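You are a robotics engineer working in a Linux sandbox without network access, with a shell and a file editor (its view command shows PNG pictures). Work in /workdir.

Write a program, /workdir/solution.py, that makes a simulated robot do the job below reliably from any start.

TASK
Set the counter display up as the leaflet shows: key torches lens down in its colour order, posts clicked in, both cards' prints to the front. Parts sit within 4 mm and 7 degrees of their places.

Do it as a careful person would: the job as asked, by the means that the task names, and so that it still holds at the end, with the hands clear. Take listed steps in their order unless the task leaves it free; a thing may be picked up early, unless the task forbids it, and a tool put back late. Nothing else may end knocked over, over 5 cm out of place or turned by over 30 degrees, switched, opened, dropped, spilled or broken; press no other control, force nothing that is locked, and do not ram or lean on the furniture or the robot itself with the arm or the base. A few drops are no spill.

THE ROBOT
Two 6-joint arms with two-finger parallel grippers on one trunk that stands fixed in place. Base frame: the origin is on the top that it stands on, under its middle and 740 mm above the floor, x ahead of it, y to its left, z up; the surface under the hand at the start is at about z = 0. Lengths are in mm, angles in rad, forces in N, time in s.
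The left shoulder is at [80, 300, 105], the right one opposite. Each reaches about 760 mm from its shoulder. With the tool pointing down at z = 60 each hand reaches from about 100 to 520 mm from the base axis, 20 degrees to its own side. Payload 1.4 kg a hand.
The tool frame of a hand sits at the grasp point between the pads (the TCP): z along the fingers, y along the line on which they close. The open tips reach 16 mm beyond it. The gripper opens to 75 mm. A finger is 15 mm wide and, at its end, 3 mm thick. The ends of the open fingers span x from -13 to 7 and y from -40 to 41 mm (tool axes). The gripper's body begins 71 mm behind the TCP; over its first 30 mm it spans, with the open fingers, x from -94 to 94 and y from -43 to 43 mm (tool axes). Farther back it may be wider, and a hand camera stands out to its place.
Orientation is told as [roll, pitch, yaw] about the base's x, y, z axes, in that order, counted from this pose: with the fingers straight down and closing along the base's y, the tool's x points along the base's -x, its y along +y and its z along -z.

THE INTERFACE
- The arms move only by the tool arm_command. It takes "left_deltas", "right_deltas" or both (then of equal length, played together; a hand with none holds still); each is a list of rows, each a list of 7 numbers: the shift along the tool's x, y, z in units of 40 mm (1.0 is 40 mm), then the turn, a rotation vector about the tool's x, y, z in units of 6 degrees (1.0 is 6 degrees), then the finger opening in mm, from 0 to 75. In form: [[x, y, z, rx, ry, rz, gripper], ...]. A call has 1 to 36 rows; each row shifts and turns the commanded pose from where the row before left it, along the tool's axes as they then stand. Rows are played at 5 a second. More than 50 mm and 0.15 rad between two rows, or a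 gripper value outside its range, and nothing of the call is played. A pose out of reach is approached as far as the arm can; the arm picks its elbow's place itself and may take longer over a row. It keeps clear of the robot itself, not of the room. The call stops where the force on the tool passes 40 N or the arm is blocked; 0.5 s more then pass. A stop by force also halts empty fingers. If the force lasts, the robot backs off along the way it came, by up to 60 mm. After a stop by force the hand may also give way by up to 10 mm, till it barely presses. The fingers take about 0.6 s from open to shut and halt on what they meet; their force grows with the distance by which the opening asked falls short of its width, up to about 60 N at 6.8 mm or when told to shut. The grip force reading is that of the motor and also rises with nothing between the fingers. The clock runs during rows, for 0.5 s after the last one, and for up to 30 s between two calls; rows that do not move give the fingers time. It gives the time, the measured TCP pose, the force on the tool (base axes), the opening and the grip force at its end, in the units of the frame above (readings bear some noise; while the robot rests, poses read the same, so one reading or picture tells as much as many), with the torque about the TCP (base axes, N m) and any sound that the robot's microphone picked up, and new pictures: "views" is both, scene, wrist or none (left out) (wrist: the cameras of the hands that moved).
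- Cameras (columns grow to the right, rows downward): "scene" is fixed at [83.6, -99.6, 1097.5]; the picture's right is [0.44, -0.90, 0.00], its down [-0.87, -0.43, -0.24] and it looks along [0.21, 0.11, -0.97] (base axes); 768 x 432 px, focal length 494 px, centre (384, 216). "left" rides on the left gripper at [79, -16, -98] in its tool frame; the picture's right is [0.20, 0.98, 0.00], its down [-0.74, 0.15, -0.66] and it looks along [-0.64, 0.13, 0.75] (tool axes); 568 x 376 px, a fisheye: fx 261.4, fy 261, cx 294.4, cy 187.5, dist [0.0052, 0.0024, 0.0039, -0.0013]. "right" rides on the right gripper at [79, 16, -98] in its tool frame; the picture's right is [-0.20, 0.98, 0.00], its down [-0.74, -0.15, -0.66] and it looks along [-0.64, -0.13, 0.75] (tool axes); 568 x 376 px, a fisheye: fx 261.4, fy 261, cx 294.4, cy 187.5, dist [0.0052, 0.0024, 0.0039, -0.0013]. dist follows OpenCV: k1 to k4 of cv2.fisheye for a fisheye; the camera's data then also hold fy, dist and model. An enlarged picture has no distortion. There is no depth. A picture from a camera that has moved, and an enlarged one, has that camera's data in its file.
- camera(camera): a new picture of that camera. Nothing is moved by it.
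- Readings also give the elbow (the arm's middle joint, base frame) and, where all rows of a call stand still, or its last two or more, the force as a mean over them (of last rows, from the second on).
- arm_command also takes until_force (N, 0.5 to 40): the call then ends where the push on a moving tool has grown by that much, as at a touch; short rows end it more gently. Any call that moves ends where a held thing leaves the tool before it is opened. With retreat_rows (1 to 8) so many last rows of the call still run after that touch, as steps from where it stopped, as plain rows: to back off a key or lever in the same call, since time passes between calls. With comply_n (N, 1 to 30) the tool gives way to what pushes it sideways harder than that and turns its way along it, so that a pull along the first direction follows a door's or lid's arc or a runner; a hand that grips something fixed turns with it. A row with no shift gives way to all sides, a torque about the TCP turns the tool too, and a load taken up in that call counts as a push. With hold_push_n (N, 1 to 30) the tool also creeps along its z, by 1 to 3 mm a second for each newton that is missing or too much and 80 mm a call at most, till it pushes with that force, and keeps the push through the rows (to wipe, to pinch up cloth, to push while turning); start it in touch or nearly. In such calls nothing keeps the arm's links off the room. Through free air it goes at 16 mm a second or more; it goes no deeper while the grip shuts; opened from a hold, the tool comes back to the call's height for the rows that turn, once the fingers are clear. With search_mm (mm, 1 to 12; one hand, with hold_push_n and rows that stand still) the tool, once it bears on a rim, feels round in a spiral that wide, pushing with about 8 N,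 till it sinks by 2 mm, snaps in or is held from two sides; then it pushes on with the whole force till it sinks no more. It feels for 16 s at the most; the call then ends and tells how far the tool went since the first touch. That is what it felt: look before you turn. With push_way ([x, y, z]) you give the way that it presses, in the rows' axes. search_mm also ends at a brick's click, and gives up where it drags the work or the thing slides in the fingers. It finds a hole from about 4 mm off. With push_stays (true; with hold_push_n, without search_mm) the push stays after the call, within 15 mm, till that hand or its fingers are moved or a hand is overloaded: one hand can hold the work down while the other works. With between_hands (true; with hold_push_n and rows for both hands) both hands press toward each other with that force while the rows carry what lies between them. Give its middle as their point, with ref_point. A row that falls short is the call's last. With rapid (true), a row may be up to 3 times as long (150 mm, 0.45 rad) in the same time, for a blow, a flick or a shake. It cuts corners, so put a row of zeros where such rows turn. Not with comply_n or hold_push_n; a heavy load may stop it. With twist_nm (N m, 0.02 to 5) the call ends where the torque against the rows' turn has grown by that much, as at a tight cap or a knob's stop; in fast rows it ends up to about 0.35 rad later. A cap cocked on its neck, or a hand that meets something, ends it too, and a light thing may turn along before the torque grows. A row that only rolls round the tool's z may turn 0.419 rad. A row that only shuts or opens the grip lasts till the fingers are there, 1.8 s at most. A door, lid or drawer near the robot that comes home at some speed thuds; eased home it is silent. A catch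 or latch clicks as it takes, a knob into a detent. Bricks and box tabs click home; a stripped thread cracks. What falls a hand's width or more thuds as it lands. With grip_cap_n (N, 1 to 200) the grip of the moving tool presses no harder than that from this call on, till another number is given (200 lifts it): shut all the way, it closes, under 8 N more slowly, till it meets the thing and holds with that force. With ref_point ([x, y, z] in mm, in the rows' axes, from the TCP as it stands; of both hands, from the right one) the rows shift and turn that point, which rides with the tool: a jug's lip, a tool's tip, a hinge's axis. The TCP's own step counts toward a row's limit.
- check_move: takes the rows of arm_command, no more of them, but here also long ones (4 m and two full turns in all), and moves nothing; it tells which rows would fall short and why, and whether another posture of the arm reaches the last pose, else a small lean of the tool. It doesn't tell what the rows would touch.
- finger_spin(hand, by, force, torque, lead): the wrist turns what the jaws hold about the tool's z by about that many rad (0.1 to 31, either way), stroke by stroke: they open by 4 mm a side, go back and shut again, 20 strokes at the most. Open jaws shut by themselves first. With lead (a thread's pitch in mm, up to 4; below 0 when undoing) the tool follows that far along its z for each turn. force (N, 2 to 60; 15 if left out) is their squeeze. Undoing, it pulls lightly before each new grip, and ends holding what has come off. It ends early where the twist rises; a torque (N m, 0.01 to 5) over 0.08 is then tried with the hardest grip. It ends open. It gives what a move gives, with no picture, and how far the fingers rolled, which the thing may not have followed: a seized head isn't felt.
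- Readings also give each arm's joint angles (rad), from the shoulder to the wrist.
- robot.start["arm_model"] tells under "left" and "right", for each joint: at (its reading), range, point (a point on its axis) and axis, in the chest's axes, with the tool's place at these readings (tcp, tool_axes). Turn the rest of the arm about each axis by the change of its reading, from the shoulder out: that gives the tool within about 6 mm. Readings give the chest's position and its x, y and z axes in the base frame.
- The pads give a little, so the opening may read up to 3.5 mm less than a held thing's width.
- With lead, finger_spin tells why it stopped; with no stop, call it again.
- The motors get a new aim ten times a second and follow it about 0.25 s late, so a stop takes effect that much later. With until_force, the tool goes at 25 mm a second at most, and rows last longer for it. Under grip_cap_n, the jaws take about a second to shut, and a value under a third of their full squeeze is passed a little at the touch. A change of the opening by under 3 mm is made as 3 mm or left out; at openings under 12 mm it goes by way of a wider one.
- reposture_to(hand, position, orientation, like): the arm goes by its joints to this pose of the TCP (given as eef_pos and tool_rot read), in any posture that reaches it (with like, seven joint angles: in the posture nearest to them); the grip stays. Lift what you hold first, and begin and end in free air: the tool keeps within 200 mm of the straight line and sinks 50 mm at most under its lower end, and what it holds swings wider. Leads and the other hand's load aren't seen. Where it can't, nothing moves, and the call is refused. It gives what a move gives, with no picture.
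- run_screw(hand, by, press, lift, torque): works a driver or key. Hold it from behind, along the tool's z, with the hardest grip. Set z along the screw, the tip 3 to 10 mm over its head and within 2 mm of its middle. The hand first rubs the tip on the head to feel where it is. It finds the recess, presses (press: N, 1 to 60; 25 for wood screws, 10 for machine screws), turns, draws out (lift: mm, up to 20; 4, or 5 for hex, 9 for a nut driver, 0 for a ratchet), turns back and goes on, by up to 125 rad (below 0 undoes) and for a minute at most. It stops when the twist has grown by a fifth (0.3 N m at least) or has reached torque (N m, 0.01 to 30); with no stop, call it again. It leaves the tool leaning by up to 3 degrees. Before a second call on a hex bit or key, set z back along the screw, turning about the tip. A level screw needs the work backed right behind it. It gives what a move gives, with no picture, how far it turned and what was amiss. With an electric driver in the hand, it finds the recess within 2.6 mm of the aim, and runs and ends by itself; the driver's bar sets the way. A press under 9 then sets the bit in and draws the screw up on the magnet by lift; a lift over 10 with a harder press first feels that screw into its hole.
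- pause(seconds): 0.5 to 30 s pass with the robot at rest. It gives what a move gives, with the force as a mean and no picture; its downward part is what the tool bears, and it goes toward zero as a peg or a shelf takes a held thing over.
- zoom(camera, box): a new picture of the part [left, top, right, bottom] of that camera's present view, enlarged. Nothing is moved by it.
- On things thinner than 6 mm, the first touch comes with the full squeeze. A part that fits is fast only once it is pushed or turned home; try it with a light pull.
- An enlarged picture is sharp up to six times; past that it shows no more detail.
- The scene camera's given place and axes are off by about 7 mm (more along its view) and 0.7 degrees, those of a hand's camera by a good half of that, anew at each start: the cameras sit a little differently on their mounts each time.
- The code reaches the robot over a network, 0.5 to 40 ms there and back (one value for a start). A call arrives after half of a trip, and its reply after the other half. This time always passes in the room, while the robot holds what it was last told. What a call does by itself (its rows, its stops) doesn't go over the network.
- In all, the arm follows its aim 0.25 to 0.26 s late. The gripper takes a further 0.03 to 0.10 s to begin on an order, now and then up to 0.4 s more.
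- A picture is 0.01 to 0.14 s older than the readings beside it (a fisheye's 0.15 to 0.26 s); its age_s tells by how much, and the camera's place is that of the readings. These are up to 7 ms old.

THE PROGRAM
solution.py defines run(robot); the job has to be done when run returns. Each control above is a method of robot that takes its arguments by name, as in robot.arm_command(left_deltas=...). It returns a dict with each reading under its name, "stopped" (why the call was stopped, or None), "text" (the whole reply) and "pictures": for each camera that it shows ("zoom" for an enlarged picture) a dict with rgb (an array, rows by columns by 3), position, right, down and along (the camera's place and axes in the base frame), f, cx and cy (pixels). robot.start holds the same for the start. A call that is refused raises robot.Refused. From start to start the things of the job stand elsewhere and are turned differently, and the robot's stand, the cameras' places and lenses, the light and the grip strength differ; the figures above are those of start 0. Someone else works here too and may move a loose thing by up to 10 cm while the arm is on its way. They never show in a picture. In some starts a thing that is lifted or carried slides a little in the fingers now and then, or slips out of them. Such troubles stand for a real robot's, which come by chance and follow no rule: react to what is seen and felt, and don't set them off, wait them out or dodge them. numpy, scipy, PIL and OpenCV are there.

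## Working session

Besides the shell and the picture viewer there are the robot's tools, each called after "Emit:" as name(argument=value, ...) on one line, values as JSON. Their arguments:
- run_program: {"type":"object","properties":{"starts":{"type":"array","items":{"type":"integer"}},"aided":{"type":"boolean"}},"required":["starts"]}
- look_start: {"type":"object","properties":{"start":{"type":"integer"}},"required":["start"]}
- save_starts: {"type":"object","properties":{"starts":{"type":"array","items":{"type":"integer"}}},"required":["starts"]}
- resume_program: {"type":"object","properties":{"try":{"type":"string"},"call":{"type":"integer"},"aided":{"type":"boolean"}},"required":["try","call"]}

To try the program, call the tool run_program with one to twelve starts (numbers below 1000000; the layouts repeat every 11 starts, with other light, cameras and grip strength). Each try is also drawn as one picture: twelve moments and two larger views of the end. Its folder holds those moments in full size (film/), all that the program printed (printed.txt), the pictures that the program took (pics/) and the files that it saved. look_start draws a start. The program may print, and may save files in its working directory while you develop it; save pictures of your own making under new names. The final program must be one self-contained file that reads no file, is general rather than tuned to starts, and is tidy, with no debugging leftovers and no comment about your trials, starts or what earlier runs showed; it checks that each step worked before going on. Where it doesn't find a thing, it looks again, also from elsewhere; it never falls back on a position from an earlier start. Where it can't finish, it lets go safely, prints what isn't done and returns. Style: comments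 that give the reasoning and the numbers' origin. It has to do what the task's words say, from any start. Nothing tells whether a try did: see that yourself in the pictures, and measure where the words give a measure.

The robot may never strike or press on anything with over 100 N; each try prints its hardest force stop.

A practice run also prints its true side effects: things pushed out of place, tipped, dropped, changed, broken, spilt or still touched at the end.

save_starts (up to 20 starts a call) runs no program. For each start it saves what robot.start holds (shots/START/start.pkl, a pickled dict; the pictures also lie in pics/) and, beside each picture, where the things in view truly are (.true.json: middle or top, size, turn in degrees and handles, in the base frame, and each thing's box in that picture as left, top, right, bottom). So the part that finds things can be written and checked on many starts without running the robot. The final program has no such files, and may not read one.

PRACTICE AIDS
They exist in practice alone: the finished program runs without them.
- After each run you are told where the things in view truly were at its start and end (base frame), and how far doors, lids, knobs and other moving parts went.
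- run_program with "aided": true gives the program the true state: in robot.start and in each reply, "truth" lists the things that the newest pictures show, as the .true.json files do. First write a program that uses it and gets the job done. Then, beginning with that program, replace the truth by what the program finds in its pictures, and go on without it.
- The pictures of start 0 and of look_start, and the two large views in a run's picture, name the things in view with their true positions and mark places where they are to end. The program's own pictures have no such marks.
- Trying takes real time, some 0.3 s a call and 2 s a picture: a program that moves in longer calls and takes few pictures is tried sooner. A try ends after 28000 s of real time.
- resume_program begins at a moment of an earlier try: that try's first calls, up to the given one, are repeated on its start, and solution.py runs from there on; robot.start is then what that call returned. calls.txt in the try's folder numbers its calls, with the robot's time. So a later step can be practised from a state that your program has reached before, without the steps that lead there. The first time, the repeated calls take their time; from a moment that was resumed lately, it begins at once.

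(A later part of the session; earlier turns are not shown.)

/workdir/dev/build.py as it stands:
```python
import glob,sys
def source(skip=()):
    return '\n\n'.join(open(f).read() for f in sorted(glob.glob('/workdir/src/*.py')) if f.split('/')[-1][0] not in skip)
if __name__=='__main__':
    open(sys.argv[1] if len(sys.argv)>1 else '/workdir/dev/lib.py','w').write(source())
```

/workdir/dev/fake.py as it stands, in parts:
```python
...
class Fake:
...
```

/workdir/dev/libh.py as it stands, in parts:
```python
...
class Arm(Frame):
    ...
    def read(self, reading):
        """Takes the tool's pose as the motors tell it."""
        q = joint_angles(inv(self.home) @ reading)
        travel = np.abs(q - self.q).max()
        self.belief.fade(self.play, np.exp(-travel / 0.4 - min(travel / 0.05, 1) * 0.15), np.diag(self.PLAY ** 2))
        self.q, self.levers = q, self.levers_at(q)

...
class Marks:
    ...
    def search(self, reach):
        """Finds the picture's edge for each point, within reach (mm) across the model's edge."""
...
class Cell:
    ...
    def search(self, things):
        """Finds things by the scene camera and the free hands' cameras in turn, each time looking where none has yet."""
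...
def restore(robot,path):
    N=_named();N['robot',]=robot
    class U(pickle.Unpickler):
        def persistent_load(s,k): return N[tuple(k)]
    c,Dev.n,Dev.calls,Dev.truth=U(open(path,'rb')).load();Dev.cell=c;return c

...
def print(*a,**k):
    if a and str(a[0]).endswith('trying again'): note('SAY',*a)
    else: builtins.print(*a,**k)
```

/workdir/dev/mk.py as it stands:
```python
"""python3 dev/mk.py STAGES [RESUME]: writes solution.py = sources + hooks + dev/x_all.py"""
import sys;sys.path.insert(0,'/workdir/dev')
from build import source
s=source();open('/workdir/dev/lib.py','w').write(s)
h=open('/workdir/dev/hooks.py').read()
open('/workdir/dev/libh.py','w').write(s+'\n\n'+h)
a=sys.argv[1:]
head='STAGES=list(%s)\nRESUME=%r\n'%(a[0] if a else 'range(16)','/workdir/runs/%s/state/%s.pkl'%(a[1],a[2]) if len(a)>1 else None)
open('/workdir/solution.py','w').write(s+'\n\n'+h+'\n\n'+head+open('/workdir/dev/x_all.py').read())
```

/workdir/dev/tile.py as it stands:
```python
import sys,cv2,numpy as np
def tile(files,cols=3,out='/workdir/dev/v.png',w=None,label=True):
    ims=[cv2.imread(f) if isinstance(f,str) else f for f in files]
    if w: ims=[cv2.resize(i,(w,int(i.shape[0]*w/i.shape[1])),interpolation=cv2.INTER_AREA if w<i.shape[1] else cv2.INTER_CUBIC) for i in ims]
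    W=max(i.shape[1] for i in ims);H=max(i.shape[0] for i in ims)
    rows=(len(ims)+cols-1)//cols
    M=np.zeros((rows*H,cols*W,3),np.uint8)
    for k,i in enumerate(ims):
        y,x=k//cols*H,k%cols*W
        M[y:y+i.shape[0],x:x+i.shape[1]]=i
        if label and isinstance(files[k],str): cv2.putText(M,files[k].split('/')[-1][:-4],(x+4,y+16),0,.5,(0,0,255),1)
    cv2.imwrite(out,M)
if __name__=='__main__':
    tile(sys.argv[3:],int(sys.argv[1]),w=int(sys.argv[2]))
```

```bash
cd /workdir && cat > dev/sum.py <<'EOF'
"""python3 dev/sum.py RUN [STARTS...]: what went amiss in each try"""
import sys,glob,re,os
run=sys.argv[1];want=sys.argv[2:]
for d in sorted(glob.glob('/workdir/runs/%s_start*'%run),key=lambda d:int(d.split('start')[-1])):
    k=d.split('start')[-1]
    if want and k not in want: continue
    if not os.path.exists(d+'/log.txt'): print(k,'no log');continue
    L=open(d+'/log.txt').read().split('\n')
    plans=[l for l in L if ' PLAN ' in l]
    steps={s:sum(' %s cost'%s in l for l in plans) for s in('take','set in','hand over','lay down')}
    print('== start',k,'layout',int(k)%11,[l for l in L if l.startswith('[')][-1].split(']')[0]+']',steps,'unseen',sum('UNSEEN' in l for l in L),'clear',sum('> clear_away' in l for l in L))
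    for l in L:
        if 'SAY' in l or 'lower False' in l or '> lose' in l or 'Traceback' in l or ('>>' in l and 'click' not in l and 'snap' not in l) or re.search(r'< (survey|read_leaflet|complete|return_rack|place_base)',l): print('   ',l[:190])
EOF
cat > dev/st.py <<'EOF'
"""load a saved state of a practice run"""
import sys,os;sys.path.insert(0,'/workdir/dev')
import libh as L
from libh import *
from fake import Fake
def state(run,name):
    d='/workdir/runs/%s'%run
    return L.restore(Fake(d+'/start.pkl',L),'%s/state/%s.pkl'%(d,name))
EOF
cat dev/fake.py; cat tmp/st.py | head -20; python3 dev/mk.py && python3 -c "import runpy;runpy.run_path('solution.py')" && echo ok; mkdir -p keep && cp -r src keep/src_w10a
```

```text
"""a kinematic stand-in for the robot, to catch plain bugs offline (pictures are blank)"""
import pickle,numpy as np
from scipy.spatial.transform import Rotation
class Fake:
    class Refused(Exception): pass
    def __init__(s,k,L):
        s.L=L;s.start=pickle.load(open(k if isinstance(k,str) else f'/workdir/shots/{k}/start.pkl','rb'));s.T={h:L.pose_in(s.start,h) for h in('left','right')};s.g={h:75 for h in s.T}
        s.cam={h:np.linalg.inv(s.T[h])@L.camera_in(s.start['pictures'][h]) for h in s.T};s.rows=0
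    def reply(s):
        r=dict(stopped=None,text='time: 0')
        for h,T in s.T.items():
            r[h+'_eef_pos']=T[:3,3].tolist();r[h+'_tool_rot']=Rotation.from_matrix((T@s.L.POINTING_DOWN)[:3,:3]).as_euler('xyz').tolist();r[h+'_gripper_width']=s.g[h];r[h+'_contact_force']=[0,0,0]
        return r
    def arm_command(s,**k):
        for h in s.T:
            for r in k.get(h+'_deltas',[]):
                d=np.array(r[:6])*[40,40,40,*[6*s.L.DEG]*3];assert np.linalg.norm(d[:3])<=50 and np.linalg.norm(d[3:])<=.15,d
                s.T[h]=s.T[h]@s.L.from_vector(d);s.g[h]=r[6];s.rows+=1
        return s.reply()
    def pause(s,**k): return s.reply()
    def zoom(s,camera,box):
        C=s.T[camera]@s.cam[camera] if camera!='scene' else s.L.camera_in(s.start['pictures']['scene'])
        return dict(stopped=None,text='',pictures={'zoom':dict(rgb=np.zeros((568,568,3),np.uint8),f=400,cx=284,cy=284,position=C[:3,3],right=C[:3,0],down=C[:3,1],along=C[:3,2])})
"""st.py RUN NAME n: overlays of the start pose and of fits under several slacks"""
import sys;sys.path.insert(0,'/workdir/dev')
from snap import *
Dev.quiet=True;run,nm=sys.argv[1:3];fs=[]
for n in map(int,sys.argv[3:]):
    c,v=load('/workdir/runs/%s/snap/%03d.pkl'%(run,n))
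    t=min([t for t in c.things if nm in t.name and t.known],key=lambda t:norm(v.pixels(t.centre)-v.size/2)+norm(t.centre-v.camera.pose[:3,3])-1000*isinstance(t.parent,Arm))
    m=Marks(v,t);m.search(.8);v.im=None;fs.append('look/s%03d_s.jpg'%n);cv2.imwrite(fs[-1],overlay(v,[m]))
    for s in (0,1):
        P=c.belief.P.copy();P[t.part,t.part]+=s*s*t.slack;f=Fit(v,[t],P).seek();print(n,s,'%.2f %.1f'%(f.match,f.surprise),f.x[t.part]*[1,1,1,57,57,57])
        v.im=None;fs.append('look/s%03d_%d.jpg'%(n,s));cv2.imwrite(fs[-1],overlay(v,f.marks,f.x))
os.system('python3 /workdir/dev/tile.py 3 %d '%(640)+' '.join(fs))
ok
```

Emit:
run_program(starts=[27,32,33,34,35,36,37,38,39,40,41], aided=true)

```text
start 27: the program ran to its end; ended at 128 s after 94 calls; force stops 0; side effects: none; picture: runs/029_start27/film.png
truly, at the start (base frame, mm): display base middle [261.0, -278.0, 15.0], turned -126.0 degrees; low step middle [145.0, -503.0, 12.0], turned -33.0 degrees; key torch middle [413.0, -17.0, 11.0], turned 75.0 degrees; key torch middle [303.0, -100.0, 11.0], turned 79.0 degrees; key torch middle [411.0, 154.0, 11.0], turned 48.0 degrees; key torch middle [285.0, 48.0, 11.0], turned 81.0 degrees; tall step middle [347.0, -541.0, 24.0], turned -97.0 degrees; key torch middle [291.0, -27.0, 11.0], turned 76.0 degrees; key torch middle [372.0, 81.0, 11.0], turned 79.0 degrees; key torch middle [187.0, 67.0, 11.0], turned 61.0 degrees; key torch middle [399.0, -101.0, 11.0], turned 74.0 degrees; post cap middle [440.0, -253.0, 8.0], turned -86.0 degrees; post cap middle [122.0, -89.0, 8.0], turned 95.0 degrees; header card middle [534.0, -541.0, 36.0], turned -61.0 degrees; price card middle [488.0, -566.0, 23.0], turned -61.0 degrees; display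 post middle [440.0, -478.0, 84.0], turned -61.0 degrees
truly, at the end (base frame, mm): display base middle [261.0, -278.0, 15.0], turned -126.0 degrees; low step middle [145.0, -503.0, 12.0], turned -33.0 degrees; key torch middle [413.0, -17.0, 11.0], turned 75.0 degrees; key torch middle [303.0, -100.0, 11.0], turned 79.0 degrees; key torch middle [411.0, 154.0, 11.0], turned 48.0 degrees; key torch middle [285.0, 48.0, 11.0], turned 81.0 degrees; tall step middle [347.0, -541.0, 24.0], turned -97.0 degrees; key torch middle [291.0, -27.0, 11.0], turned 76.0 degrees; key torch middle [372.0, 81.0, 11.0], turned 79.0 degrees; key torch middle [187.0, 67.0, 11.0], turned 61.0 degrees; key torch middle [399.0, -101.0, 11.0], turned 74.0 degrees; post cap middle [440.0, -253.0, 8.0], turned -86.0 degrees; post cap middle [122.0, -89.0, 8.0], turned 95.0 degrees; header card middle [534.0, -541.0, 36.0], turned -61.0 degrees; price card middle [488.0, -566.0, 23.0], turned -61.0 degrees; display post middle [440.0, -478.0, 84.0], turned -61.0 degrees
Stopped: the leaflet's colours could not be read twice alike.
Not in place: all parts
real 248 s; misses

start 32: the program ran to its end; ended at 1265 s after 924 calls; force stops 0; side effects: none; picture: runs/029_start32/film.png
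truly, at the start (base frame, mm): display base middle [340.0, -273.0, 15.0], turned 27.0 degrees; low step middle [80.0, -477.0, 12.0], turned 159.0 degrees; key torch middle [389.0, -13.0, 11.0], turned 79.0 degrees; key torch middle [265.0, -100.0, 11.0], turned 69.0 degrees; key torch middle [413.0, 156.0, 11.0], turned 100.0 degrees; key torch middle [287.0, 39.0, 11.0], turned 77.0 degrees; tall step middle [355.0, -537.0, 24.0], turned -116.0 degrees; key torch middle [269.0, -25.0, 11.0], turned 73.0 degrees; key torch middle [447.0, 64.0, 11.0], turned 77.0 degrees; key torch middle [280.0, 107.0, 11.0], turned 77.0 degrees; key torch middle [401.0, -106.0, 11.0], turned 89.0 degrees; post cap middle [151.0, 85.0, 8.0], turned 50.0 degrees; post cap middle [153.0, -76.0, 8.0], turned 133.0 degrees; header card middle [610.0, -525.0, 36.0], turned -109.0 degrees; price card middle [561.0, -508.0, 23.0], turned -109.0 degrees; display post middle [593.0, -414.0, 84.0], turned -109.0 degrees
truly, at the end (base frame, mm): display base middle [373.0, -297.0, 15.0], turned -20.0 degrees; low step middle [363.0, -324.0, 22.0], turned -21.0 degrees; key torch middle [403.0, -287.0, 74.0], turned -21.0 degrees; key torch middle [341.0, -316.0, 50.0], turned -21.0 degrees; key torch middle [386.0, -332.0, 50.0], turned -22.0 degrees; key torch middle [357.0, -269.0, 74.0], turned -22.0 degrees; tall step middle [380.0, -278.0, 34.0], turned 160.0 degrees; key torch middle [313.0, -253.0, 74.0], turned -21.0 degrees; key torch middle [430.0, -350.0, 50.0], turned -22.0 degrees; key torch middle [295.0, -299.0, 50.0], turned -21.0 degrees; key torch middle [448.0, -303.0, 74.0], turned -22.0 degrees; post cap middle [487.0, -277.0, 165.0], turned -20.0 degrees; post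 cap middle [300.0, -207.0, 165.0], turned -20.0 degrees; header card middle [394.0, -242.0, 125.0], turned -20.0 degrees; price card middle [351.0, -357.0, 27.0], turned -21.0 degrees; display post middle [300.0, -207.0, 88.0], turned -20.0 degrees
The display is set up.
real 1748 s; misses 0.3/0 0.4/0 0.8/1 0.3/2 0.8/1 0.7/1 0.7/1 0.6/2 0.5/1 0.7/1 0.1/0 0.1/0 0.6/0 0.3/0 0.5/0 0.9/0

start 33: the program ran to its end; ended at 1167 s after 913 calls; force stops 0; side effects: none; picture: runs/029_start33/film.png
truly, at the start (base frame, mm): display base middle [355.0, -84.0, 15.0], turned 93.0 degrees; low step middle [602.0, -240.0, 12.0], turned 94.0 degrees; key torch middle [373.0, 182.0, 11.0], turned 66.0 degrees; key torch middle [186.0, 28.0, 11.0], turned 61.0 degrees; key torch middle [480.0, 201.0, 11.0], turned 98.0 degrees; key torch middle [259.0, 244.0, 11.0], turned 87.0 degrees; tall step middle [206.0, -347.0, 24.0], turned -81.0 degrees; key torch middle [262.0, 103.0, 11.0], turned 89.0 degrees; key torch middle [394.0, 289.0, 11.0], turned 69.0 degrees; key torch middle [233.0, 332.0, 11.0], turned 88.0 degrees; key torch middle [408.0, 95.0, 11.0], turned 95.0 degrees; post cap middle [479.0, -34.0, 8.0], turned -23.0 degrees; post cap middle [181.0, 134.0, 8.0], turned -72.0 degrees; header card middle [466.0, -356.0, 36.0], turned -82.0 degrees; price card middle [415.0, -363.0, 23.0], turned -82.0 degrees; display post middle [401.0, -264.0, 84.0], turned -82.0 degrees
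truly, at the end (base frame, mm): display base middle [300.0, -108.0, 15.0], turned 8.0 degrees; low step middle [305.0, -137.0, 22.0], turned -172.0 degrees; key torch middle [321.0, -84.0, 74.0], turned 7.0 degrees; key torch middle [281.0, -141.0, 50.0], turned 7.0 degrees; key torch middle [329.0, -134.0, 50.0], turned 7.0 degrees; key torch middle [273.0, -92.0, 74.0], turned 8.0 degrees; tall step middle [297.0, -88.0, 34.0], turned 9.0 degrees; key torch middle [226.0, -98.0, 74.0], turned 8.0 degrees; key torch middle [376.0, -127.0, 50.0], turned 7.0 degrees; key torch middle [234.0, -148.0, 50.0], turned 10.0 degrees; key torch middle [369.0, -77.0, 74.0], turned 8.0 degrees; post cap middle [390.0, -35.0, 165.0], turned 8.0 degrees; post cap middle [192.0, -65.0, 165.0], turned 8.0 degrees; header card middle [291.0, -50.0, 125.0], turned 8.0 degrees; price card middle [310.0, -171.0, 27.0], turned 8.0 degrees; display post middle [193.0, -65.0, 88.0], turned 8.0 degrees
The display is set up.
real 1701 s; misses 0.7/0 0.2/0 0.7/2 0.7/1 0.5/1 0.6/1 1.0/2 0.7/1 0.5/1 0.6/0 0.0/0 0.1/0 0.4/0 0.5/0 0.3/0 0.5/0

start 34: the program ran to its end; ended at 1163 s after 811 calls; force stops 0; side effects: none; picture: runs/029_start34/film.png
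truly, at the start (base frame, mm): display base middle [362.0, -108.0, 15.0], turned 4.0 degrees; low step middle [107.0, -107.0, 12.0], turned -86.0 degrees; key torch middle [478.0, 150.0, 11.0], turned 90.0 degrees; key torch middle [186.0, 78.0, 11.0], turned 93.0 degrees; key torch middle [406.0, 331.0, 11.0], turned 71.0 degrees; key torch middle [195.0, 231.0, 11.0], turned 60.0 degrees; tall step middle [220.0, -460.0, 24.0], turned -103.0 degrees; key torch middle [290.0, 183.0, 11.0], turned 69.0 degrees; key torch middle [414.0, 254.0, 11.0], turned 75.0 degrees; key torch middle [299.0, 342.0, 11.0], turned 35.0 degrees; key torch middle [485.0, 37.0, 11.0], turned 107.0 degrees; post cap middle [480.0, 284.0, 8.0], turned 47.0 degrees; post cap middle [311.0, 57.0, 8.0], turned -121.0 degrees; header card middle [586.0, -257.0, 36.0], turned -92.0 degrees; price card middle [534.0, -256.0, 23.0], turned -92.0 degrees; display post middle [537.0, -156.0, 84.0], turned -92.0 degrees
truly, at the end (base frame, mm): display base middle [331.0, -145.0, 15.0], turned -1.0 degrees; low step middle [330.0, -174.0, 22.0], turned -1.0 degrees; key torch middle [356.0, -123.0, 74.0], turned -2.0 degrees; key torch middle [306.0, -173.0, 50.0], turned -2.0 degrees; key torch middle [354.0, -174.0, 50.0], turned -2.0 degrees; key torch middle [308.0, -123.0, 74.0], turned -2.0 degrees; tall step middle [332.0, -124.0, 34.0], turned -1.0 degrees; key torch middle [260.0, -122.0, 74.0], turned -1.0 degrees; key torch middle [403.0, -175.0, 50.0], turned -1.0 degrees; key torch middle [259.0, -172.0, 50.0], turned -1.0 degrees; key torch middle [404.0, -125.0, 74.0], turned -2.0 degrees; post cap middle [432.0, -87.0, 165.0], turned 179.0 degrees; post cap middle [232.0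, -85.0, 165.0], turned 179.0 degrees; header card middle [332.0, -86.0, 125.0], turned -1.0 degrees; price card middle [330.0, -208.0, 27.0], turned -1.0 degrees; display post middle [232.0, -85.0, 88.0], turned -1.0 degrees
The display is set up.
real 1662 s; misses 0.7/0 0.6/0 0.9/1 0.5/1 0.4/1 0.9/1 0.6/1 0.7/1 0.7/1 0.7/2 0.0/0 0.1/0 0.9/0 0.3/0 0.4/0 0.5/1

start 35: the program ran to its end; ended at 1172 s after 739 calls; force stops 0; side effects: none; picture: runs/029_start35/film.png
truly, at the start (base frame, mm): display base middle [269.0, -273.0, 15.0], turned -12.0 degrees; low step middle [99.0, -493.0, 12.0], turned -46.0 degrees; key torch middle [418.0, -14.0, 11.0], turned 77.0 degrees; key torch middle [280.0, -130.0, 11.0], turned 101.0 degrees; key torch middle [384.0, 110.0, 11.0], turned 71.0 degrees; key torch middle [254.0, 39.0, 11.0], turned 77.0 degrees; tall step middle [432.0, -525.0, 24.0], turned -66.0 degrees; key torch middle [157.0, -66.0, 11.0], turned 98.0 degrees; key torch middle [407.0, 47.0, 11.0], turned 81.0 degrees; key torch middle [206.0, 118.0, 11.0], turned 95.0 degrees; key torch middle [385.0, -117.0, 11.0], turned 108.0 degrees; post cap middle [301.0, 196.0, 8.0], turned 16.0 degrees; post cap middle [452.0, 111.0, 8.0], turned 66.0 degrees; header card middle [581.0, -475.0, 36.0], turned -93.0 degrees; price card middle [529.0, -472.0, 23.0], turned -93.0 degrees; display post middle [534.0, -372.0, 84.0], turned -93.0 degrees
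truly, at the end (base frame, mm): display base middle [337.0, -277.0, 15.0], turned 0.0 degrees; low step middle [338.0, -305.0, 22.0], turned 180.0 degrees; key torch middle [361.0, -257.0, 74.0], turned -2.0 degrees; key torch middle [314.0, -305.0, 50.0], turned -3.0 degrees; key torch middle [362.0, -305.0, 50.0], turned -1.0 degrees; key torch middle [314.0, -257.0, 74.0], turned -1.0 degrees; tall step middle [337.0, -256.0, 34.0], turned 0.0 degrees; key torch middle [266.0, -257.0, 74.0], turned 0.0 degrees; key torch middle [410.0, -305.0, 50.0], turned -1.0 degrees; key torch middle [266.0, -305.0, 50.0], turned -1.0 degrees; key torch middle [410.0, -257.0, 74.0], turned -1.0 degrees; post cap middle [301.0, 196.0, 8.0], turned 16.0 degrees; post cap middle [452.0, 111.0, 8.0], turned 66.0 degrees; header card middle [581.0, -475.0, 36.0], turned -93.0 degrees; price card middle [529.0, -472.0, 23.0], turned -93.0 degrees; display post middle [237.0, -218.0, 88.0], turned -1.0 degrees
Stopped: the header card could not be brought to its place.
Not in place: header card, cap, cap, price card
real 1712 s; misses 0.4/0 0.3/0 0.4/1 0.4/1 0.3/2 0.7/2 0.7/1 0.5/1 0.3/2 0.7/2 0.1/0 0.0/0

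start 36: the program ran to its end; ended at 108 s after 71 calls; force stops 0; side effects: none; picture: runs/029_start36/film.png
truly, at the start (base frame, mm): display base middle [278.0, -273.0, 15.0], turned -54.0 degrees; low step middle [569.0, -508.0, 12.0], turned 91.0 degrees; key torch middle [384.0, -24.0, 11.0], turned 74.0 degrees; key torch middle [284.0, -87.0, 11.0], turned 84.0 degrees; key torch middle [469.0, 136.0, 11.0], turned 32.0 degrees; key torch middle [164.0, 26.0, 11.0], turned 69.0 degrees; tall step middle [171.0, -471.0, 24.0], turned -178.0 degrees; key torch middle [283.0, 18.0, 11.0], turned 61.0 degrees; key torch middle [469.0, -29.0, 11.0], turned 89.0 degrees; key torch middle [335.0, 132.0, 11.0], turned 47.0 degrees; key torch middle [406.0, -95.0, 11.0], turned 84.0 degrees; post cap middle [100.0, -105.0, 8.0], turned 120.0 degrees; post cap middle [483.0, -137.0, 8.0], turned -82.0 degrees; header card middle [463.0, -568.0, 36.0], turned -94.0 degrees; price card middle [411.0, -564.0, 23.0], turned -94.0 degrees; display post middle [418.0, -465.0, 84.0], turned -94.0 degrees
truly, at the end (base frame, mm): display base middle [337.0, -276.0, 15.0], turned -19.0 degrees; low step middle [625.0, -505.0, 12.0], turned 91.0 degrees; key torch middle [384.0, -24.0, 11.0], turned 74.0 degrees; key torch middle [284.0, -87.0, 11.0], turned 84.0 degrees; key torch middle [469.0, 136.0, 11.0], turned 32.0 degrees; key torch middle [164.0, 26.0, 11.0], turned 69.0 degrees; tall step middle [171.0, -471.0, 24.0], turned -178.0 degrees; key torch middle [283.0, 18.0, 11.0], turned 61.0 degrees; key torch middle [469.0, -29.0, 11.0], turned 89.0 degrees; key torch middle [335.0, 132.0, 11.0], turned 47.0 degrees; key torch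 middle [406.0, -95.0, 11.0], turned 84.0 degrees; post cap middle [100.0, -105.0, 8.0], turned 120.0 degrees; post cap middle [483.0, -137.0, 8.0], turned -82.0 degrees; header card middle [463.0, -568.0, 36.0], turned -94.0 degrees; price card middle [411.0, -564.0, 23.0], turned -94.0 degrees; display post middle [418.0, -465.0, 84.0], turned -94.0 degrees
Stopped: the low step could not be brought to its place.
Not in place: low step, tall step, green torch, purple torch, red torch, yellow torch, red torch, yellow torch, green torch, purple torch, post, post, header card, cap, cap, price card
real 293 s; misses

start 37: the program ran to its end; ended at 995 s after 502 calls; force stops 0; side effects: none; picture: runs/029_start37/film.png
truly, at the start (base frame, mm): display base middle [182.0, 107.0, 15.0], turned 83.0 degrees; low step middle [261.0, -107.0, 12.0], turned -20.0 degrees; key torch middle [406.0, 386.0, 11.0], turned 75.0 degrees; key torch middle [382.0, 200.0, 11.0], turned 82.0 degrees; key torch middle [401.0, 516.0, 11.0], turned 63.0 degrees; key torch middle [194.0, 345.0, 11.0], turned 71.0 degrees; tall step middle [398.0, 60.0, 24.0], turned -158.0 degrees; key torch middle [287.0, 396.0, 11.0], turned 92.0 degrees; key torch middle [385.0, 448.0, 11.0], turned 81.0 degrees; key torch middle [206.0, 487.0, 11.0], turned 75.0 degrees; key torch middle [403.0, 316.0, 11.0], turned 59.0 degrees; post cap middle [572.0, 38.0, 8.0], turned 120.0 degrees; post cap middle [233.0, 570.0, 8.0], turned 64.0 degrees; header card middle [489.0, -168.0, 36.0], turned -90.0 degrees; price card middle [437.0, -169.0, 23.0], turned -90.0 degrees; display post middle [437.0, -69.0, 84.0], turned -90.0 degrees
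truly, at the end (base frame, mm): display base middle [182.0, 107.0, 15.0], turned 83.0 degrees; low step middle [211.0, 103.0, 22.0], turned 83.0 degrees; key torch middle [406.0, 386.0, 11.0], turned 75.0 degrees; key torch middle [382.0, 200.0, 11.0], turned 82.0 degrees; key torch middle [401.0, 516.0, 11.0], turned 63.0 degrees; key torch middle [194.0, 345.0, 11.0], turned 71.0 degrees; tall step middle [167.0, 159.0, 37.0], turned 83.0 degrees; key torch middle [184.0, 51.0, 38.0], turned 115.0 degrees; key torch middle [385.0, 448.0, 11.0], turned 81.0 degrees; key torch middle [206.0, 487.0, 11.0], turned 75.0 degrees; key torch middle [403.0, 316.0, 11.0], turned 59.0 degrees; post cap middle [572.0, 38.0, 8.0], turned 120.0 degrees; post cap middle [233.0, 570.0, 8.0], turned 64.0 degrees; header card middle [489.0, -168.0, 36.0], turned -90.0 degrees; price card middle [437.0, -169.0, 23.0], turned -90.0 degrees; display post middle [437.0, -69.0, 84.0], turned -90.0 degrees
Stopped: the green torch could not be brought to its place.
Not in place: green torch, purple torch, red torch, yellow torch, red torch, yellow torch, green torch, purple torch, post, post, header card, cap, cap, price card
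real 1600 s; misses 1.0/0 2.6/2 17.1/13

start 38: the program ran to its end; ended at 1205 s after 801 calls; force stops 0; side effects: none; picture: runs/029_start38/film.png
truly, at the start (base frame, mm): display base middle [261.0, -278.0, 15.0], turned -126.0 degrees; low step middle [145.0, -503.0, 12.0], turned -33.0 degrees; key torch middle [413.0, -17.0, 11.0], turned 75.0 degrees; key torch middle [303.0, -100.0, 11.0], turned 79.0 degrees; key torch middle [411.0, 154.0, 11.0], turned 48.0 degrees; key torch middle [285.0, 48.0, 11.0], turned 81.0 degrees; tall step middle [347.0, -541.0, 24.0], turned -97.0 degrees; key torch middle [291.0, -27.0, 11.0], turned 76.0 degrees; key torch middle [372.0, 81.0, 11.0], turned 79.0 degrees; key torch middle [187.0, 67.0, 11.0], turned 61.0 degrees; key torch middle [399.0, -101.0, 11.0], turned 74.0 degrees; post cap middle [440.0, -253.0, 8.0], turned -86.0 degrees; post cap middle [122.0, -89.0, 8.0], turned 95.0 degrees; header card middle [534.0, -541.0, 36.0], turned -61.0 degrees; price card middle [488.0, -566.0, 23.0], turned -61.0 degrees; display post middle [440.0, -478.0, 84.0], turned -61.0 degrees
truly, at the end (base frame, mm): display base middle [317.0, -297.0, 15.0], turned -154.0 degrees; low step middle [305.0, -271.0, 22.0], turned 25.0 degrees; key torch middle [305.0, -327.0, 74.0], turned -155.0 degrees; key torch middle [262.0, -348.0, 74.0], turned -156.0 degrees; key torch middle [284.0, -281.0, 50.0], turned -156.0 degrees; key torch middle [348.0, -306.0, 74.0], turned -155.0 degrees; tall step middle [327.0, -317.0, 34.0], turned 26.0 degrees; key torch middle [392.0, -286.0, 74.0], turned -156.0 degrees; key torch middle [239.0, -302.0, 50.0], turned -155.0 degrees; key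 torch middle [370.0, -241.0, 50.0], turned -155.0 degrees; key torch middle [327.0, -261.0, 50.0], turned -156.0 degrees; post cap middle [433.0, -308.0, 165.0], turned -154.0 degrees; post cap middle [252.0, -394.0, 165.0], turned 25.0 degrees; header card middle [342.0, -350.0, 125.0], turned -154.0 degrees; price card middle [289.0, -241.0, 27.0], turned -155.0 degrees; display post middle [433.0, -307.0, 88.0], turned 26.0 degrees
The display is set up.
real 1633 s; misses 0.4/0 0.5/0 0.6/1 0.5/1 0.6/2 0.5/0 1.1/0 0.9/1 0.8/1 0.6/3 0.1/0 0.1/0 0.7/1 0.4/0 0.5/0 0.4/1

start 39: the program ran to its end; ended at 1279 s after 905 calls; force stops 0; side effects: none; picture: runs/029_start39/film.png
truly, at the start (base frame, mm): display base middle [358.0, -270.0, 15.0], turned 164.0 degrees; low step middle [138.0, -498.0, 12.0], turned 130.0 degrees; key torch middle [369.0, -13.0, 11.0], turned 83.0 degrees; key torch middle [281.0, -110.0, 11.0], turned 71.0 degrees; key torch middle [408.0, 148.0, 11.0], turned 96.0 degrees; key torch middle [225.0, 41.0, 11.0], turned 81.0 degrees; tall step middle [349.0, -521.0, 24.0], turned 68.0 degrees; key torch middle [264.0, -33.0, 11.0], turned 84.0 degrees; key torch middle [468.0, 13.0, 11.0], turned 98.0 degrees; key torch middle [337.0, 68.0, 11.0], turned 74.0 degrees; key torch middle [385.0, -118.0, 11.0], turned 102.0 degrees; post cap middle [129.0, -225.0, 8.0], turned 156.0 degrees; post cap middle [383.0, 246.0, 8.0], turned 77.0 degrees; header card middle [539.0, -538.0, 36.0], turned -103.0 degrees; price card middle [489.0, -526.0, 23.0], turned -103.0 degrees; display post middle [512.0, -429.0, 84.0], turned -103.0 degrees
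truly, at the end (base frame, mm): display base middle [361.0, -279.0, 15.0], turned -168.0 degrees; low step middle [356.0, -251.0, 22.0], turned -168.0 degrees; key torch middle [341.0, -304.0, 74.0], turned -168.0 degrees; key torch middle [295.0, -314.0, 74.0], turned -172.0 degrees; key torch middle [332.0, -255.0, 50.0], turned -172.0 degrees; key torch middle [286.0, -266.0, 50.0], turned -170.0 degrees; tall step middle [366.0, -300.0, 34.0], turned -168.0 degrees; key torch middle [436.0, -285.0, 74.0], turned -169.0 degrees; key torch middle [390.0, -295.0, 74.0], turned -169.0 degrees; key torch middle [427.0, -236.0, 50.0], turned -169.0 degrees; key torch middle [379.0, -246.0, 50.0], turned -169.0 degrees; post cap middle [471.0, -316.0, 165.0], turned -168.0 degrees; post cap middle [275.0, -357.0, 165.0], turned 11.0 degrees; header card middle [373.0, -337.0, 125.0], turned -168.0 degrees; price card middle [349.0, -217.0, 27.0], turned -168.0 degrees; display post middle [471.0, -316.0, 88.0], turned -168.0 degrees
The display is set up.
real 1768 s; misses 0.4/0 0.6/0 0.7/2 0.3/1 0.7/1 0.4/2 0.6/1 0.8/1 0.3/4 1.1/1 0.1/0 0.0/0 0.2/0 0.3/0 0.5/0 0.4/0

start 40: the program ran to its end; ended at 1183 s after 796 calls; force stops 0; side effects: none; picture: runs/029_start40/film.png
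truly, at the start (base frame, mm): display base middle [270.0, -238.0, 15.0], turned -92.0 degrees; low step middle [29.0, -484.0, 12.0], turned -54.0 degrees; key torch middle [421.0, -8.0, 11.0], turned 89.0 degrees; key torch middle [123.0, -103.0, 11.0], turned 96.0 degrees; key torch middle [422.0, 186.0, 11.0], turned 89.0 degrees; key torch middle [127.0, 22.0, 11.0], turned 112.0 degrees; tall step middle [275.0, -489.0, 24.0], turned -68.0 degrees; key torch middle [240.0, 1.0, 11.0], turned 89.0 degrees; key torch middle [328.0, 139.0, 11.0], turned 46.0 degrees; key torch middle [165.0, 196.0, 11.0], turned 96.0 degrees; key torch middle [327.0, -55.0, 11.0], turned 54.0 degrees; post cap middle [437.0, 74.0, 8.0], turned 68.0 degrees; post cap middle [451.0, -163.0, 8.0], turned 35.0 degrees; header card middle [480.0, -438.0, 36.0], turned -116.0 degrees; price card middle [434.0, -415.0, 23.0], turned -116.0 degrees; display post middle [477.0, -326.0, 84.0], turned -116.0 degrees
truly, at the end (base frame, mm): display base middle [303.0, -258.0, 15.0], turned -34.0 degrees; low step middle [287.0, -282.0, 22.0], turned -34.0 degrees; key torch middle [336.0, -254.0, 74.0], turned -34.0 degrees; key torch middle [267.0, -269.0, 50.0], turned -35.0 degrees; key torch middle [308.0, -295.0, 50.0], turned -35.0 degrees; key torch middle [296.0, -227.0, 74.0], turned -35.0 degrees; tall step middle [315.0, -241.0, 34.0], turned -34.0 degrees; key torch middle [256.0, -201.0, 74.0], turned -34.0 degrees; key torch middle [347.0, -323.0, 50.0], turned -35.0 degrees; key torch middle [227.0, -243.0, 50.0], turned -35.0 degrees; key torch middle [375.0, -281.0, 74.0], turned -35.0 degrees; post cap middle [419.0, -264.0, 165.0], turned -34.0 degrees; post cap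 middle [253.0, -153.0, 165.0], turned 145.0 degrees; header card middle [336.0, -208.0, 125.0], turned -34.0 degrees; price card middle [268.0, -311.0, 27.0], turned -34.0 degrees; display post middle [253.0, -153.0, 88.0], turned -34.0 degrees
The display is set up.
real 1694 s; misses 1.6/0 0.9/1 1.0/1 0.6/1 0.8/1 0.8/1 0.2/1 0.8/1 0.5/2 0.3/1 0.7/1 0.5/0 1.6/4 1.0/0 0.4/0 0.8/1

start 41: the program ran to its end; ended at 1030 s after 466 calls; force stops 0; side effects: none; picture: runs/029_start41/film.png
truly, at the start (base frame, mm): display base middle [288.0, -79.0, 15.0], turned 169.0 degrees; low step middle [171.0, -371.0, 12.0], turned -87.0 degrees; key torch middle [361.0, 180.0, 11.0], turned 81.0 degrees; key torch middle [122.0, 70.0, 11.0], turned 46.0 degrees; key torch middle [324.0, 327.0, 11.0], turned 65.0 degrees; tall step middle [244.0, -401.0, 24.0], turned 88.0 degrees; key torch middle [229.0, 96.0, 11.0], turned 97.0 degrees; key torch middle [443.0, 155.0, 11.0], turned 82.0 degrees; key torch middle [226.0, 346.0, 11.0], turned 59.0 degrees; key torch middle [318.0, 58.0, 11.0], turned 95.0 degrees; post cap middle [384.0, 255.0, 8.0], turned 169.0 degrees; post cap middle [426.0, 62.0, 8.0], turned 149.0 degrees; header card middle [421.0, -399.0, 36.0], turned -114.0 degrees; price card middle [373.0, -378.0, 23.0], turned -114.0 degrees; display post middle [414.0, -286.0, 84.0], turned -114.0 degrees; display post middle [333.0, -469.0, 84.0], turned -114.0 degrees
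truly, at the end (base frame, mm): display base middle [317.0, -117.0, 15.0], turned 15.0 degrees; low step middle [325.0, -146.0, 22.0], turned 15.0 degrees; key torch middle [335.0, -92.0, 74.0], turned 14.0 degrees; key torch middle [122.0, 70.0, 11.0], turned 46.0 degrees; key torch middle [324.0, 327.0, 11.0], turned 65.0 degrees; key torch middle [163.0, 242.0, 11.0], turned 75.0 degrees; tall step middle [312.0, -97.0, 34.0], turned -165.0 degrees; key torch middle [242.0, -116.0, 74.0], turned 15.0 degrees; key torch middle [288.0, -104.0, 74.0], turned 14.0 degrees; key torch middle [255.0, -164.0, 50.0], turned 14.0 degrees; key torch middle [382.0, -79.0, 74.0], turned 14.0 degrees; post cap middle [384.0, 255.0, 8.0], turned 169.0 degrees; post cap middle [426.0, 62.0, 8.0], turned 149.0 degrees; header card middle [419.0, -398.0, 36.0], turned -114.0 degrees; price card middle [373.0, -378.0, 23.0], turned -114.0 degrees; display post middle [414.0, -286.0, 84.0], turned -114.0 degrees
Stopped: the yellow torch could not be brought to its place.
Not in place: yellow torch, green torch, purple torch, post, post, header card, cap, cap, price card
real 1746 s; misses 0.5/0 0.5/0 0.7/2 0.7/1 0.5/1 0.7/1 0.6/1
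```

```bash
cd /workdir && python3 dev/sum.py 029 | cut -c1-170
```

```text
== start 27 layout 5 [68 c94 248s] {'take': 0, 'set in': 0, 'hand over': 0, 'lay down': 0} unseen 0 clear 0
    [68 c92 244s] < read_leaflet TROUBLE the leaflet's colours could not be read twice alike
== start 32 layout 10 [367 c924 1748s] {'take': 16, 'set in': 16, 'hand over': 9, 'lay down': 0} unseen 25 clear 0
    [177 c334 625s] SAY the red torch is not where it was; trying again
    [283 c654 1226s] < lower False
== start 33 layout 0 [309 c913 1701s] {'take': 16, 'set in': 18, 'hand over': 8, 'lay down': 0} unseen 31 clear 0
    [178 c512 889s] < lower False
    [182 c531 922s] < lower False
    [182 c532 924s] SAY the purple torch does not go into its seat; trying again
    [188 c558 982s] < lower False
    [192 c581 1026s] < lower False
    [196 c598 1054s] < lower False
    [200 c610 1078s] < lower False
    [204 c628 1121s] < lower False
    [208 c649 1160s] < lower False
    [208 c650 1162s] SAY the purple torch does not go into its seat; trying again
== start 34 layout 1 [294 c811 1662s] {'take': 19, 'set in': 16, 'hand over': 8, 'lay down': 2} unseen 17 clear 0
    [233 c656 1314s] > lose cap
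    [233 c656 1314s] SAY the cap is not where it was; trying again
== start 35 layout 2 [263 c739 1712s] {'take': 14, 'set in': 13, 'hand over': 10, 'lay down': 1} unseen 18 clear 0
    [114 c258 489s]   >> arm_command stopped in row 12 (left hand): the held thing left the tool; the commanded pose is now the measured one ['heard: thud', 'stopped in r
    [114 c258 489s] SAY the red torch has left the left hand; trying again
    [114 c258 489s] > lose red torch
    [215 c580 1314s] < lower False
    [219 c598 1342s] < lower False
    [219 c599 1343s] SAY the purple torch does not go into its seat; trying again
    [259 c716 1599s]   >> arm_command stopped in row 18 (right hand): the arm was blocked; the commanded pose is now the measured one ['stops so far: 1', 'stopped in row 
    [259 c717 1602s]   >> arm_command None ['stops so far: 1']
    [259 c718 1603s]   >> arm_command None ['stops so far: 1']
    [259 c719 1605s]   >> arm_command None ['stops so far: 1']
    [259 c720 1607s]   >> arm_command None ['stops so far: 1']
    [259 c721 1608s]   >> arm_command None ['stops so far: 1']
    [261 c724 1616s]   >> arm_command None ['stops so far: 1']
    [262 c726 1618s]   >> arm_command None ['stops so far: 1']
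    [262 c727 1619s]   >> arm_command None ['stops so far: 1']
    [262 c728 1619s]   >> arm_command None ['stops so far: 1']
    [263 c730 1622s]   >> arm_command None ['stops so far: 1']
    [263 c731 1623s]   >> arm_command None ['stops so far: 1']
    [263 c732 1625s]   >> arm_command None ['stops so far: 1']
    [263 c734 1633s]   >> arm_command None ['stops so far: 1']
    [263 c735 1634s]   >> arm_command None ['stops so far: 1']
    [263 c736 1635s]   >> arm_command None ['stops so far: 1']
    [263 c737 1637s]   >> arm_command None ['stops so far: 1']
    [263 c737 1652s] SAY no way to move the rack; trying again
    [263 c737 1661s] SAY no way to move the rack; trying again
    [263 c737 1670s] SAY no way to move the rack; trying again
    [263 c737 1681s] SAY no way to move the rack; trying again
    [263 c737 1683s] SAY no grasp brings the header card to its place; trying again
    [263 c737 1684s] SAY no grasp brings the header card to its place; trying again
    [263 c737 1685s] SAY no grasp brings the header card to its place; trying again
    [263 c737 1686s] SAY no grasp brings the header card to its place; trying again
    [263 c737 1688s] SAY no grasp brings the header card to its place; trying again
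    [263 c737 1689s] SAY no grasp brings the header card to its place; trying again
    [263 c737 1690s] SAY no grasp brings the header card to its place; trying again
    [263 c737 1693s] SAY no grasp brings the header card to its place; trying again
    [263 c737 1694s] SAY no grasp brings the header card to its place; trying again
    [263 c737 1695s] SAY no grasp brings the header card to its place; trying again
    [263 c737 1696s] SAY no grasp brings the header card to its place; trying again
    [263 c738 1711s]   >> arm_command None ['stops so far: 1']
    [263 c739 1712s]   >> arm_command None ['stops so far: 1']
== start 36 layout 3 [43 c71 293s] {'take': 1, 'set in': 0, 'hand over': 0, 'lay down': 0} unseen 1 clear 0
    [39 c64 155s] > lose low step
    [39 c64 155s] SAY the low step is not where it was; trying again
    [43 c69 178s] SAY no grasp brings the low step to its place; trying again
    [43 c69 192s] SAY no grasp brings the low step to its place; trying again
    [43 c69 203s] SAY no grasp brings the low step to its place; trying again
    [43 c69 219s] SAY no grasp brings the low step to its place; trying again
    [43 c69 228s] SAY no grasp brings the low step to its place; trying again
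    [43 c69 239s] SAY no grasp brings the low step to its place; trying again
    [43 c69 248s] SAY no grasp brings the low step to its place; trying again
    [43 c69 262s] SAY no grasp brings the low step to its place; trying again
    [43 c69 272s] SAY no grasp brings the low step to its place; trying again
    [43 c69 279s] SAY no grasp brings the low step to its place; trying again
    [43 c69 279s] < complete TROUBLE the low step could not be brought to its place
== start 37 layout 4 [197 c502 1600s] {'take': 18, 'set in': 6, 'hand over': 7, 'lay down': 0} unseen 36 clear 0
    [78 c118 284s] SAY the tall step has moved; trying again
    [170 c398 1245s] SAY the fingers shut to 0 mm on the green torch, not to 23 mm; trying again
    [172 c410 1279s] SAY the fingers shut to 0 mm on the green torch, not to 23 mm; trying again
    [175 c421 1317s] SAY the fingers shut to 0 mm on the green torch, not to 23 mm; trying again
    [178 c432 1348s] SAY the fingers shut to 0 mm on the green torch, not to 23 mm; trying again
    [181 c441 1381s] SAY the fingers shut to 0 mm on the green torch, not to 23 mm; trying again
    [184 c452 1427s] SAY the fingers shut to 0 mm on the green torch, not to 23 mm; trying again
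    [187 c464 1474s] SAY the fingers shut to 0 mm on the green torch, not to 23 mm; trying again
    [189 c473 1501s] SAY the fingers shut to 0 mm on the green torch, not to 23 mm; trying again
    [192 c482 1536s] SAY the fingers shut to 0 mm on the green torch, not to 23 mm; trying again
    [194 c491 1567s] SAY the fingers shut to 0 mm on the green torch, not to 23 mm; trying again
    [197 c500 1597s] SAY the fingers shut to 0 mm on the green torch, not to 23 mm; trying again
    [197 c500 1597s] < complete TROUBLE the green torch could not be brought to its place
== start 38 layout 5 [299 c801 1633s] {'take': 16, 'set in': 17, 'hand over': 8, 'lay down': 0} unseen 11 clear 1
    [232 c623 1130s] SAY no way to move the rack; trying again
    [271 c747 1482s] SAY no free way for the right arm; trying again
== start 39 layout 6 [361 c905 1768s] {'take': 19, 'set in': 17, 'hand over': 9, 'lay down': 2} unseen 14 clear 0
    [167 c337 630s] SAY the red torch is not where it was; trying again
== start 40 layout 7 [295 c796 1694s] {'take': 17, 'set in': 16, 'hand over': 8, 'lay down': 0} unseen 15 clear 0
    [57 c111 253s] > lose tall step
    [57 c111 253s] SAY the tall step is not where it was; trying again
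== start 41 layout 8 [160 c466 1746s] {'take': 19, 'set in': 7, 'hand over': 5, 'lay down': 1} unseen 12 clear 0
    [150 c382 846s] SAY the fingers shut to 0 mm on the yellow torch, not to 62 mm; trying again
    [151 c390 931s] SAY the fingers shut to 0 mm on the yellow torch, not to 62 mm; trying again
    [152 c399 1032s] SAY the fingers shut to 0 mm on the yellow torch, not to 62 mm; trying again
    [153 c411 1101s] SAY the fingers shut to 0 mm on the yellow torch, not to 62 mm; trying again
    [154 c420 1186s] SAY the fingers shut to 0 mm on the yellow torch, not to 62 mm; trying again
    [155 c427 1314s] SAY the fingers shut to 0 mm on the yellow torch, not to 62 mm; trying again
    [156 c434 1388s] SAY the fingers shut to 0 mm on the yellow torch, not to 62 mm; trying again
    [157 c441 1523s] SAY the fingers shut to 0 mm on the yellow torch, not to 62 mm; trying again
    [158 c448 1623s] SAY the fingers shut to 0 mm on the yellow torch, not to 62 mm; trying again
    [159 c456 1678s] SAY the fingers shut to 0 mm on the yellow torch, not to 62 mm; trying again
    [160 c464 1742s] SAY the fingers shut to 0 mm on the yellow torch, not to 62 mm; trying again
    [160 c464 1742s] < complete TROUBLE the yellow torch could not be brought to its place
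```

```bash
cd /workdir && grep -n "leaflet" runs/029_start27/log.txt | cut -c1-200; sed -n '/> read_leaflet/,$p' runs/029_start27/log.txt | head -30 | cut -c1-200; ls runs/029_start27/look | tail -8
```

```text
8:[4 c11 29s]   rec scene leaflet [ 579. -302.   37.] True match 0.17 colour 0.16 (548 -221 -0 | 0 0 -82)
49:[56 c74 221s] > read_leaflet
50:[57 c75 222s]   fit scene leaflet match 0.50 surprise 9 n 301 moved 38.2/2.3
51:[59 c78 226s]   fit right leaflet match 0.26 surprise 6 n 310 moved 30.4/2.7
52:[61 c81 230s]   fit right leaflet match 0.43 surprise 10 n 324 moved 36.3/2.5
53:[63 c84 234s]   fit right leaflet match 0.32 surprise 8 n 310 moved 34.0/1.5
54:[65 c87 238s]   fit right leaflet match 0.39 surprise 8 n 322 moved 33.3/1.8
55:[67 c90 242s]   fit right leaflet match 0.32 surprise 8 n 294 moved 33.5/2.0
56:[68 c92 244s] < read_leaflet TROUBLE the leaflet's colours could not be read twice alike
61:[68 c94 248s] leaflet True (548 -221 -0 | 0 0 -82) 
[56 c74 221s] > read_leaflet
[57 c75 222s]   fit scene leaflet match 0.50 surprise 9 n 301 moved 38.2/2.3
[59 c78 226s]   fit right leaflet match 0.26 surprise 6 n 310 moved 30.4/2.7
[61 c81 230s]   fit right leaflet match 0.43 surprise 10 n 324 moved 36.3/2.5
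[63 c84 234s]   fit right leaflet match 0.32 surprise 8 n 310 moved 34.0/1.5
[65 c87 238s]   fit right leaflet match 0.39 surprise 8 n 322 moved 33.3/1.8
[67 c90 242s]   fit right leaflet match 0.32 surprise 8 n 294 moved 33.5/2.0
[68 c92 244s] < read_leaflet TROUBLE the leaflet's colours could not be read twice alike
[68 c92 244s] > withdraw
[68 c92 244s] > put_all_down
[68 c92 244s] > park left
[68 c93 247s] > park right
[68 c94 248s] leaflet True (548 -221 -0 | 0 0 -82) 
[68 c94 248s] rack True (491 -564 0 | -0 -0 -61) 
[68 c94 248s] base True (262 -278 -0 | -0 -0 -125) vs truth [ 1.1  0.3 -0. ] yaw 0.7 tilt 0
[68 c94 248s] tall step True (350 -541 0 | -0 0 83) vs truth [ 2.7  0.4 -0.5] yaw -179.7 tilt 0
[68 c94 248s] low step True (148 -503 0 | 0 0 147) vs truth [ 3.  -0.  -0.5] yaw 179.7 tilt 0
[68 c94 248s] red torch True (157 76 13 | 101 -75 62) vs truth [-0.9 -0.7  0.3]
[68 c94 248s] yellow torch True (272 -100 13 | 101 -75 79) vs truth [0.  0.1 0.3]
[68 c94 248s] green torch True (260 -26 13 | 101 -75 77) vs truth [ 0.4 -0.3  0.3]
[68 c94 248s] purple torch True (341 82 13 | 101 -75 80) vs truth [-0.4  0.6  0.3]
[68 c94 248s] red torch True (382 -14 13 | 101 -75 76) vs truth [0.1 0.6 0.3]
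[68 c94 248s] yellow torch True (368 -98 13 | 101 -75 75) vs truth [-0.   0.3  0.3]
[68 c94 248s] green torch True (382 170 13 | 101 -75 49) vs truth [-2.1  0.3  0.3]
[68 c94 248s] purple torch True (253 46 13 | 101 -75 82) vs truth [-0.9 -0.5  0.3]
[68 c94 248s] cap True (440 -252 -0 | -0 0 95) vs truth [ 0.4  1.  -0. ] yaw -179.3 tilt 0
[68 c94 248s] cap True (122 -90 -0 | 0 0 95) vs truth [-0.1 -1.1 -0. ] yaw 0.4 tilt 0
[68 c94 248s] post True (442 -477 6 | -0 0 -61) vs truth [ 2.3  0.8 -0.5] yaw 0.2 tilt 0
[68 c94 248s] post True (540 -652 6 | -0 0 -61) vs truth [  99.7 -173.8   -0.5] yaw 0.2 tilt 0
[68 c94 248s] header card True (536 -539 6 | 0 -0 -61) vs truth [ 2.1  2.  -0. ] yaw 0.2 tilt 0
055.jpg
056.jpg
057.jpg
059.jpg
061.jpg
063.jpg
065.jpg
067.jpg
```

```bash
cd /workdir/runs/029_start27 && python3 ../../dev/tile.py 3 560 look/004.jpg look/057.jpg look/059.jpg look/061.jpg look/063.jpg look/065.jpg
```

```text
(no output)
```

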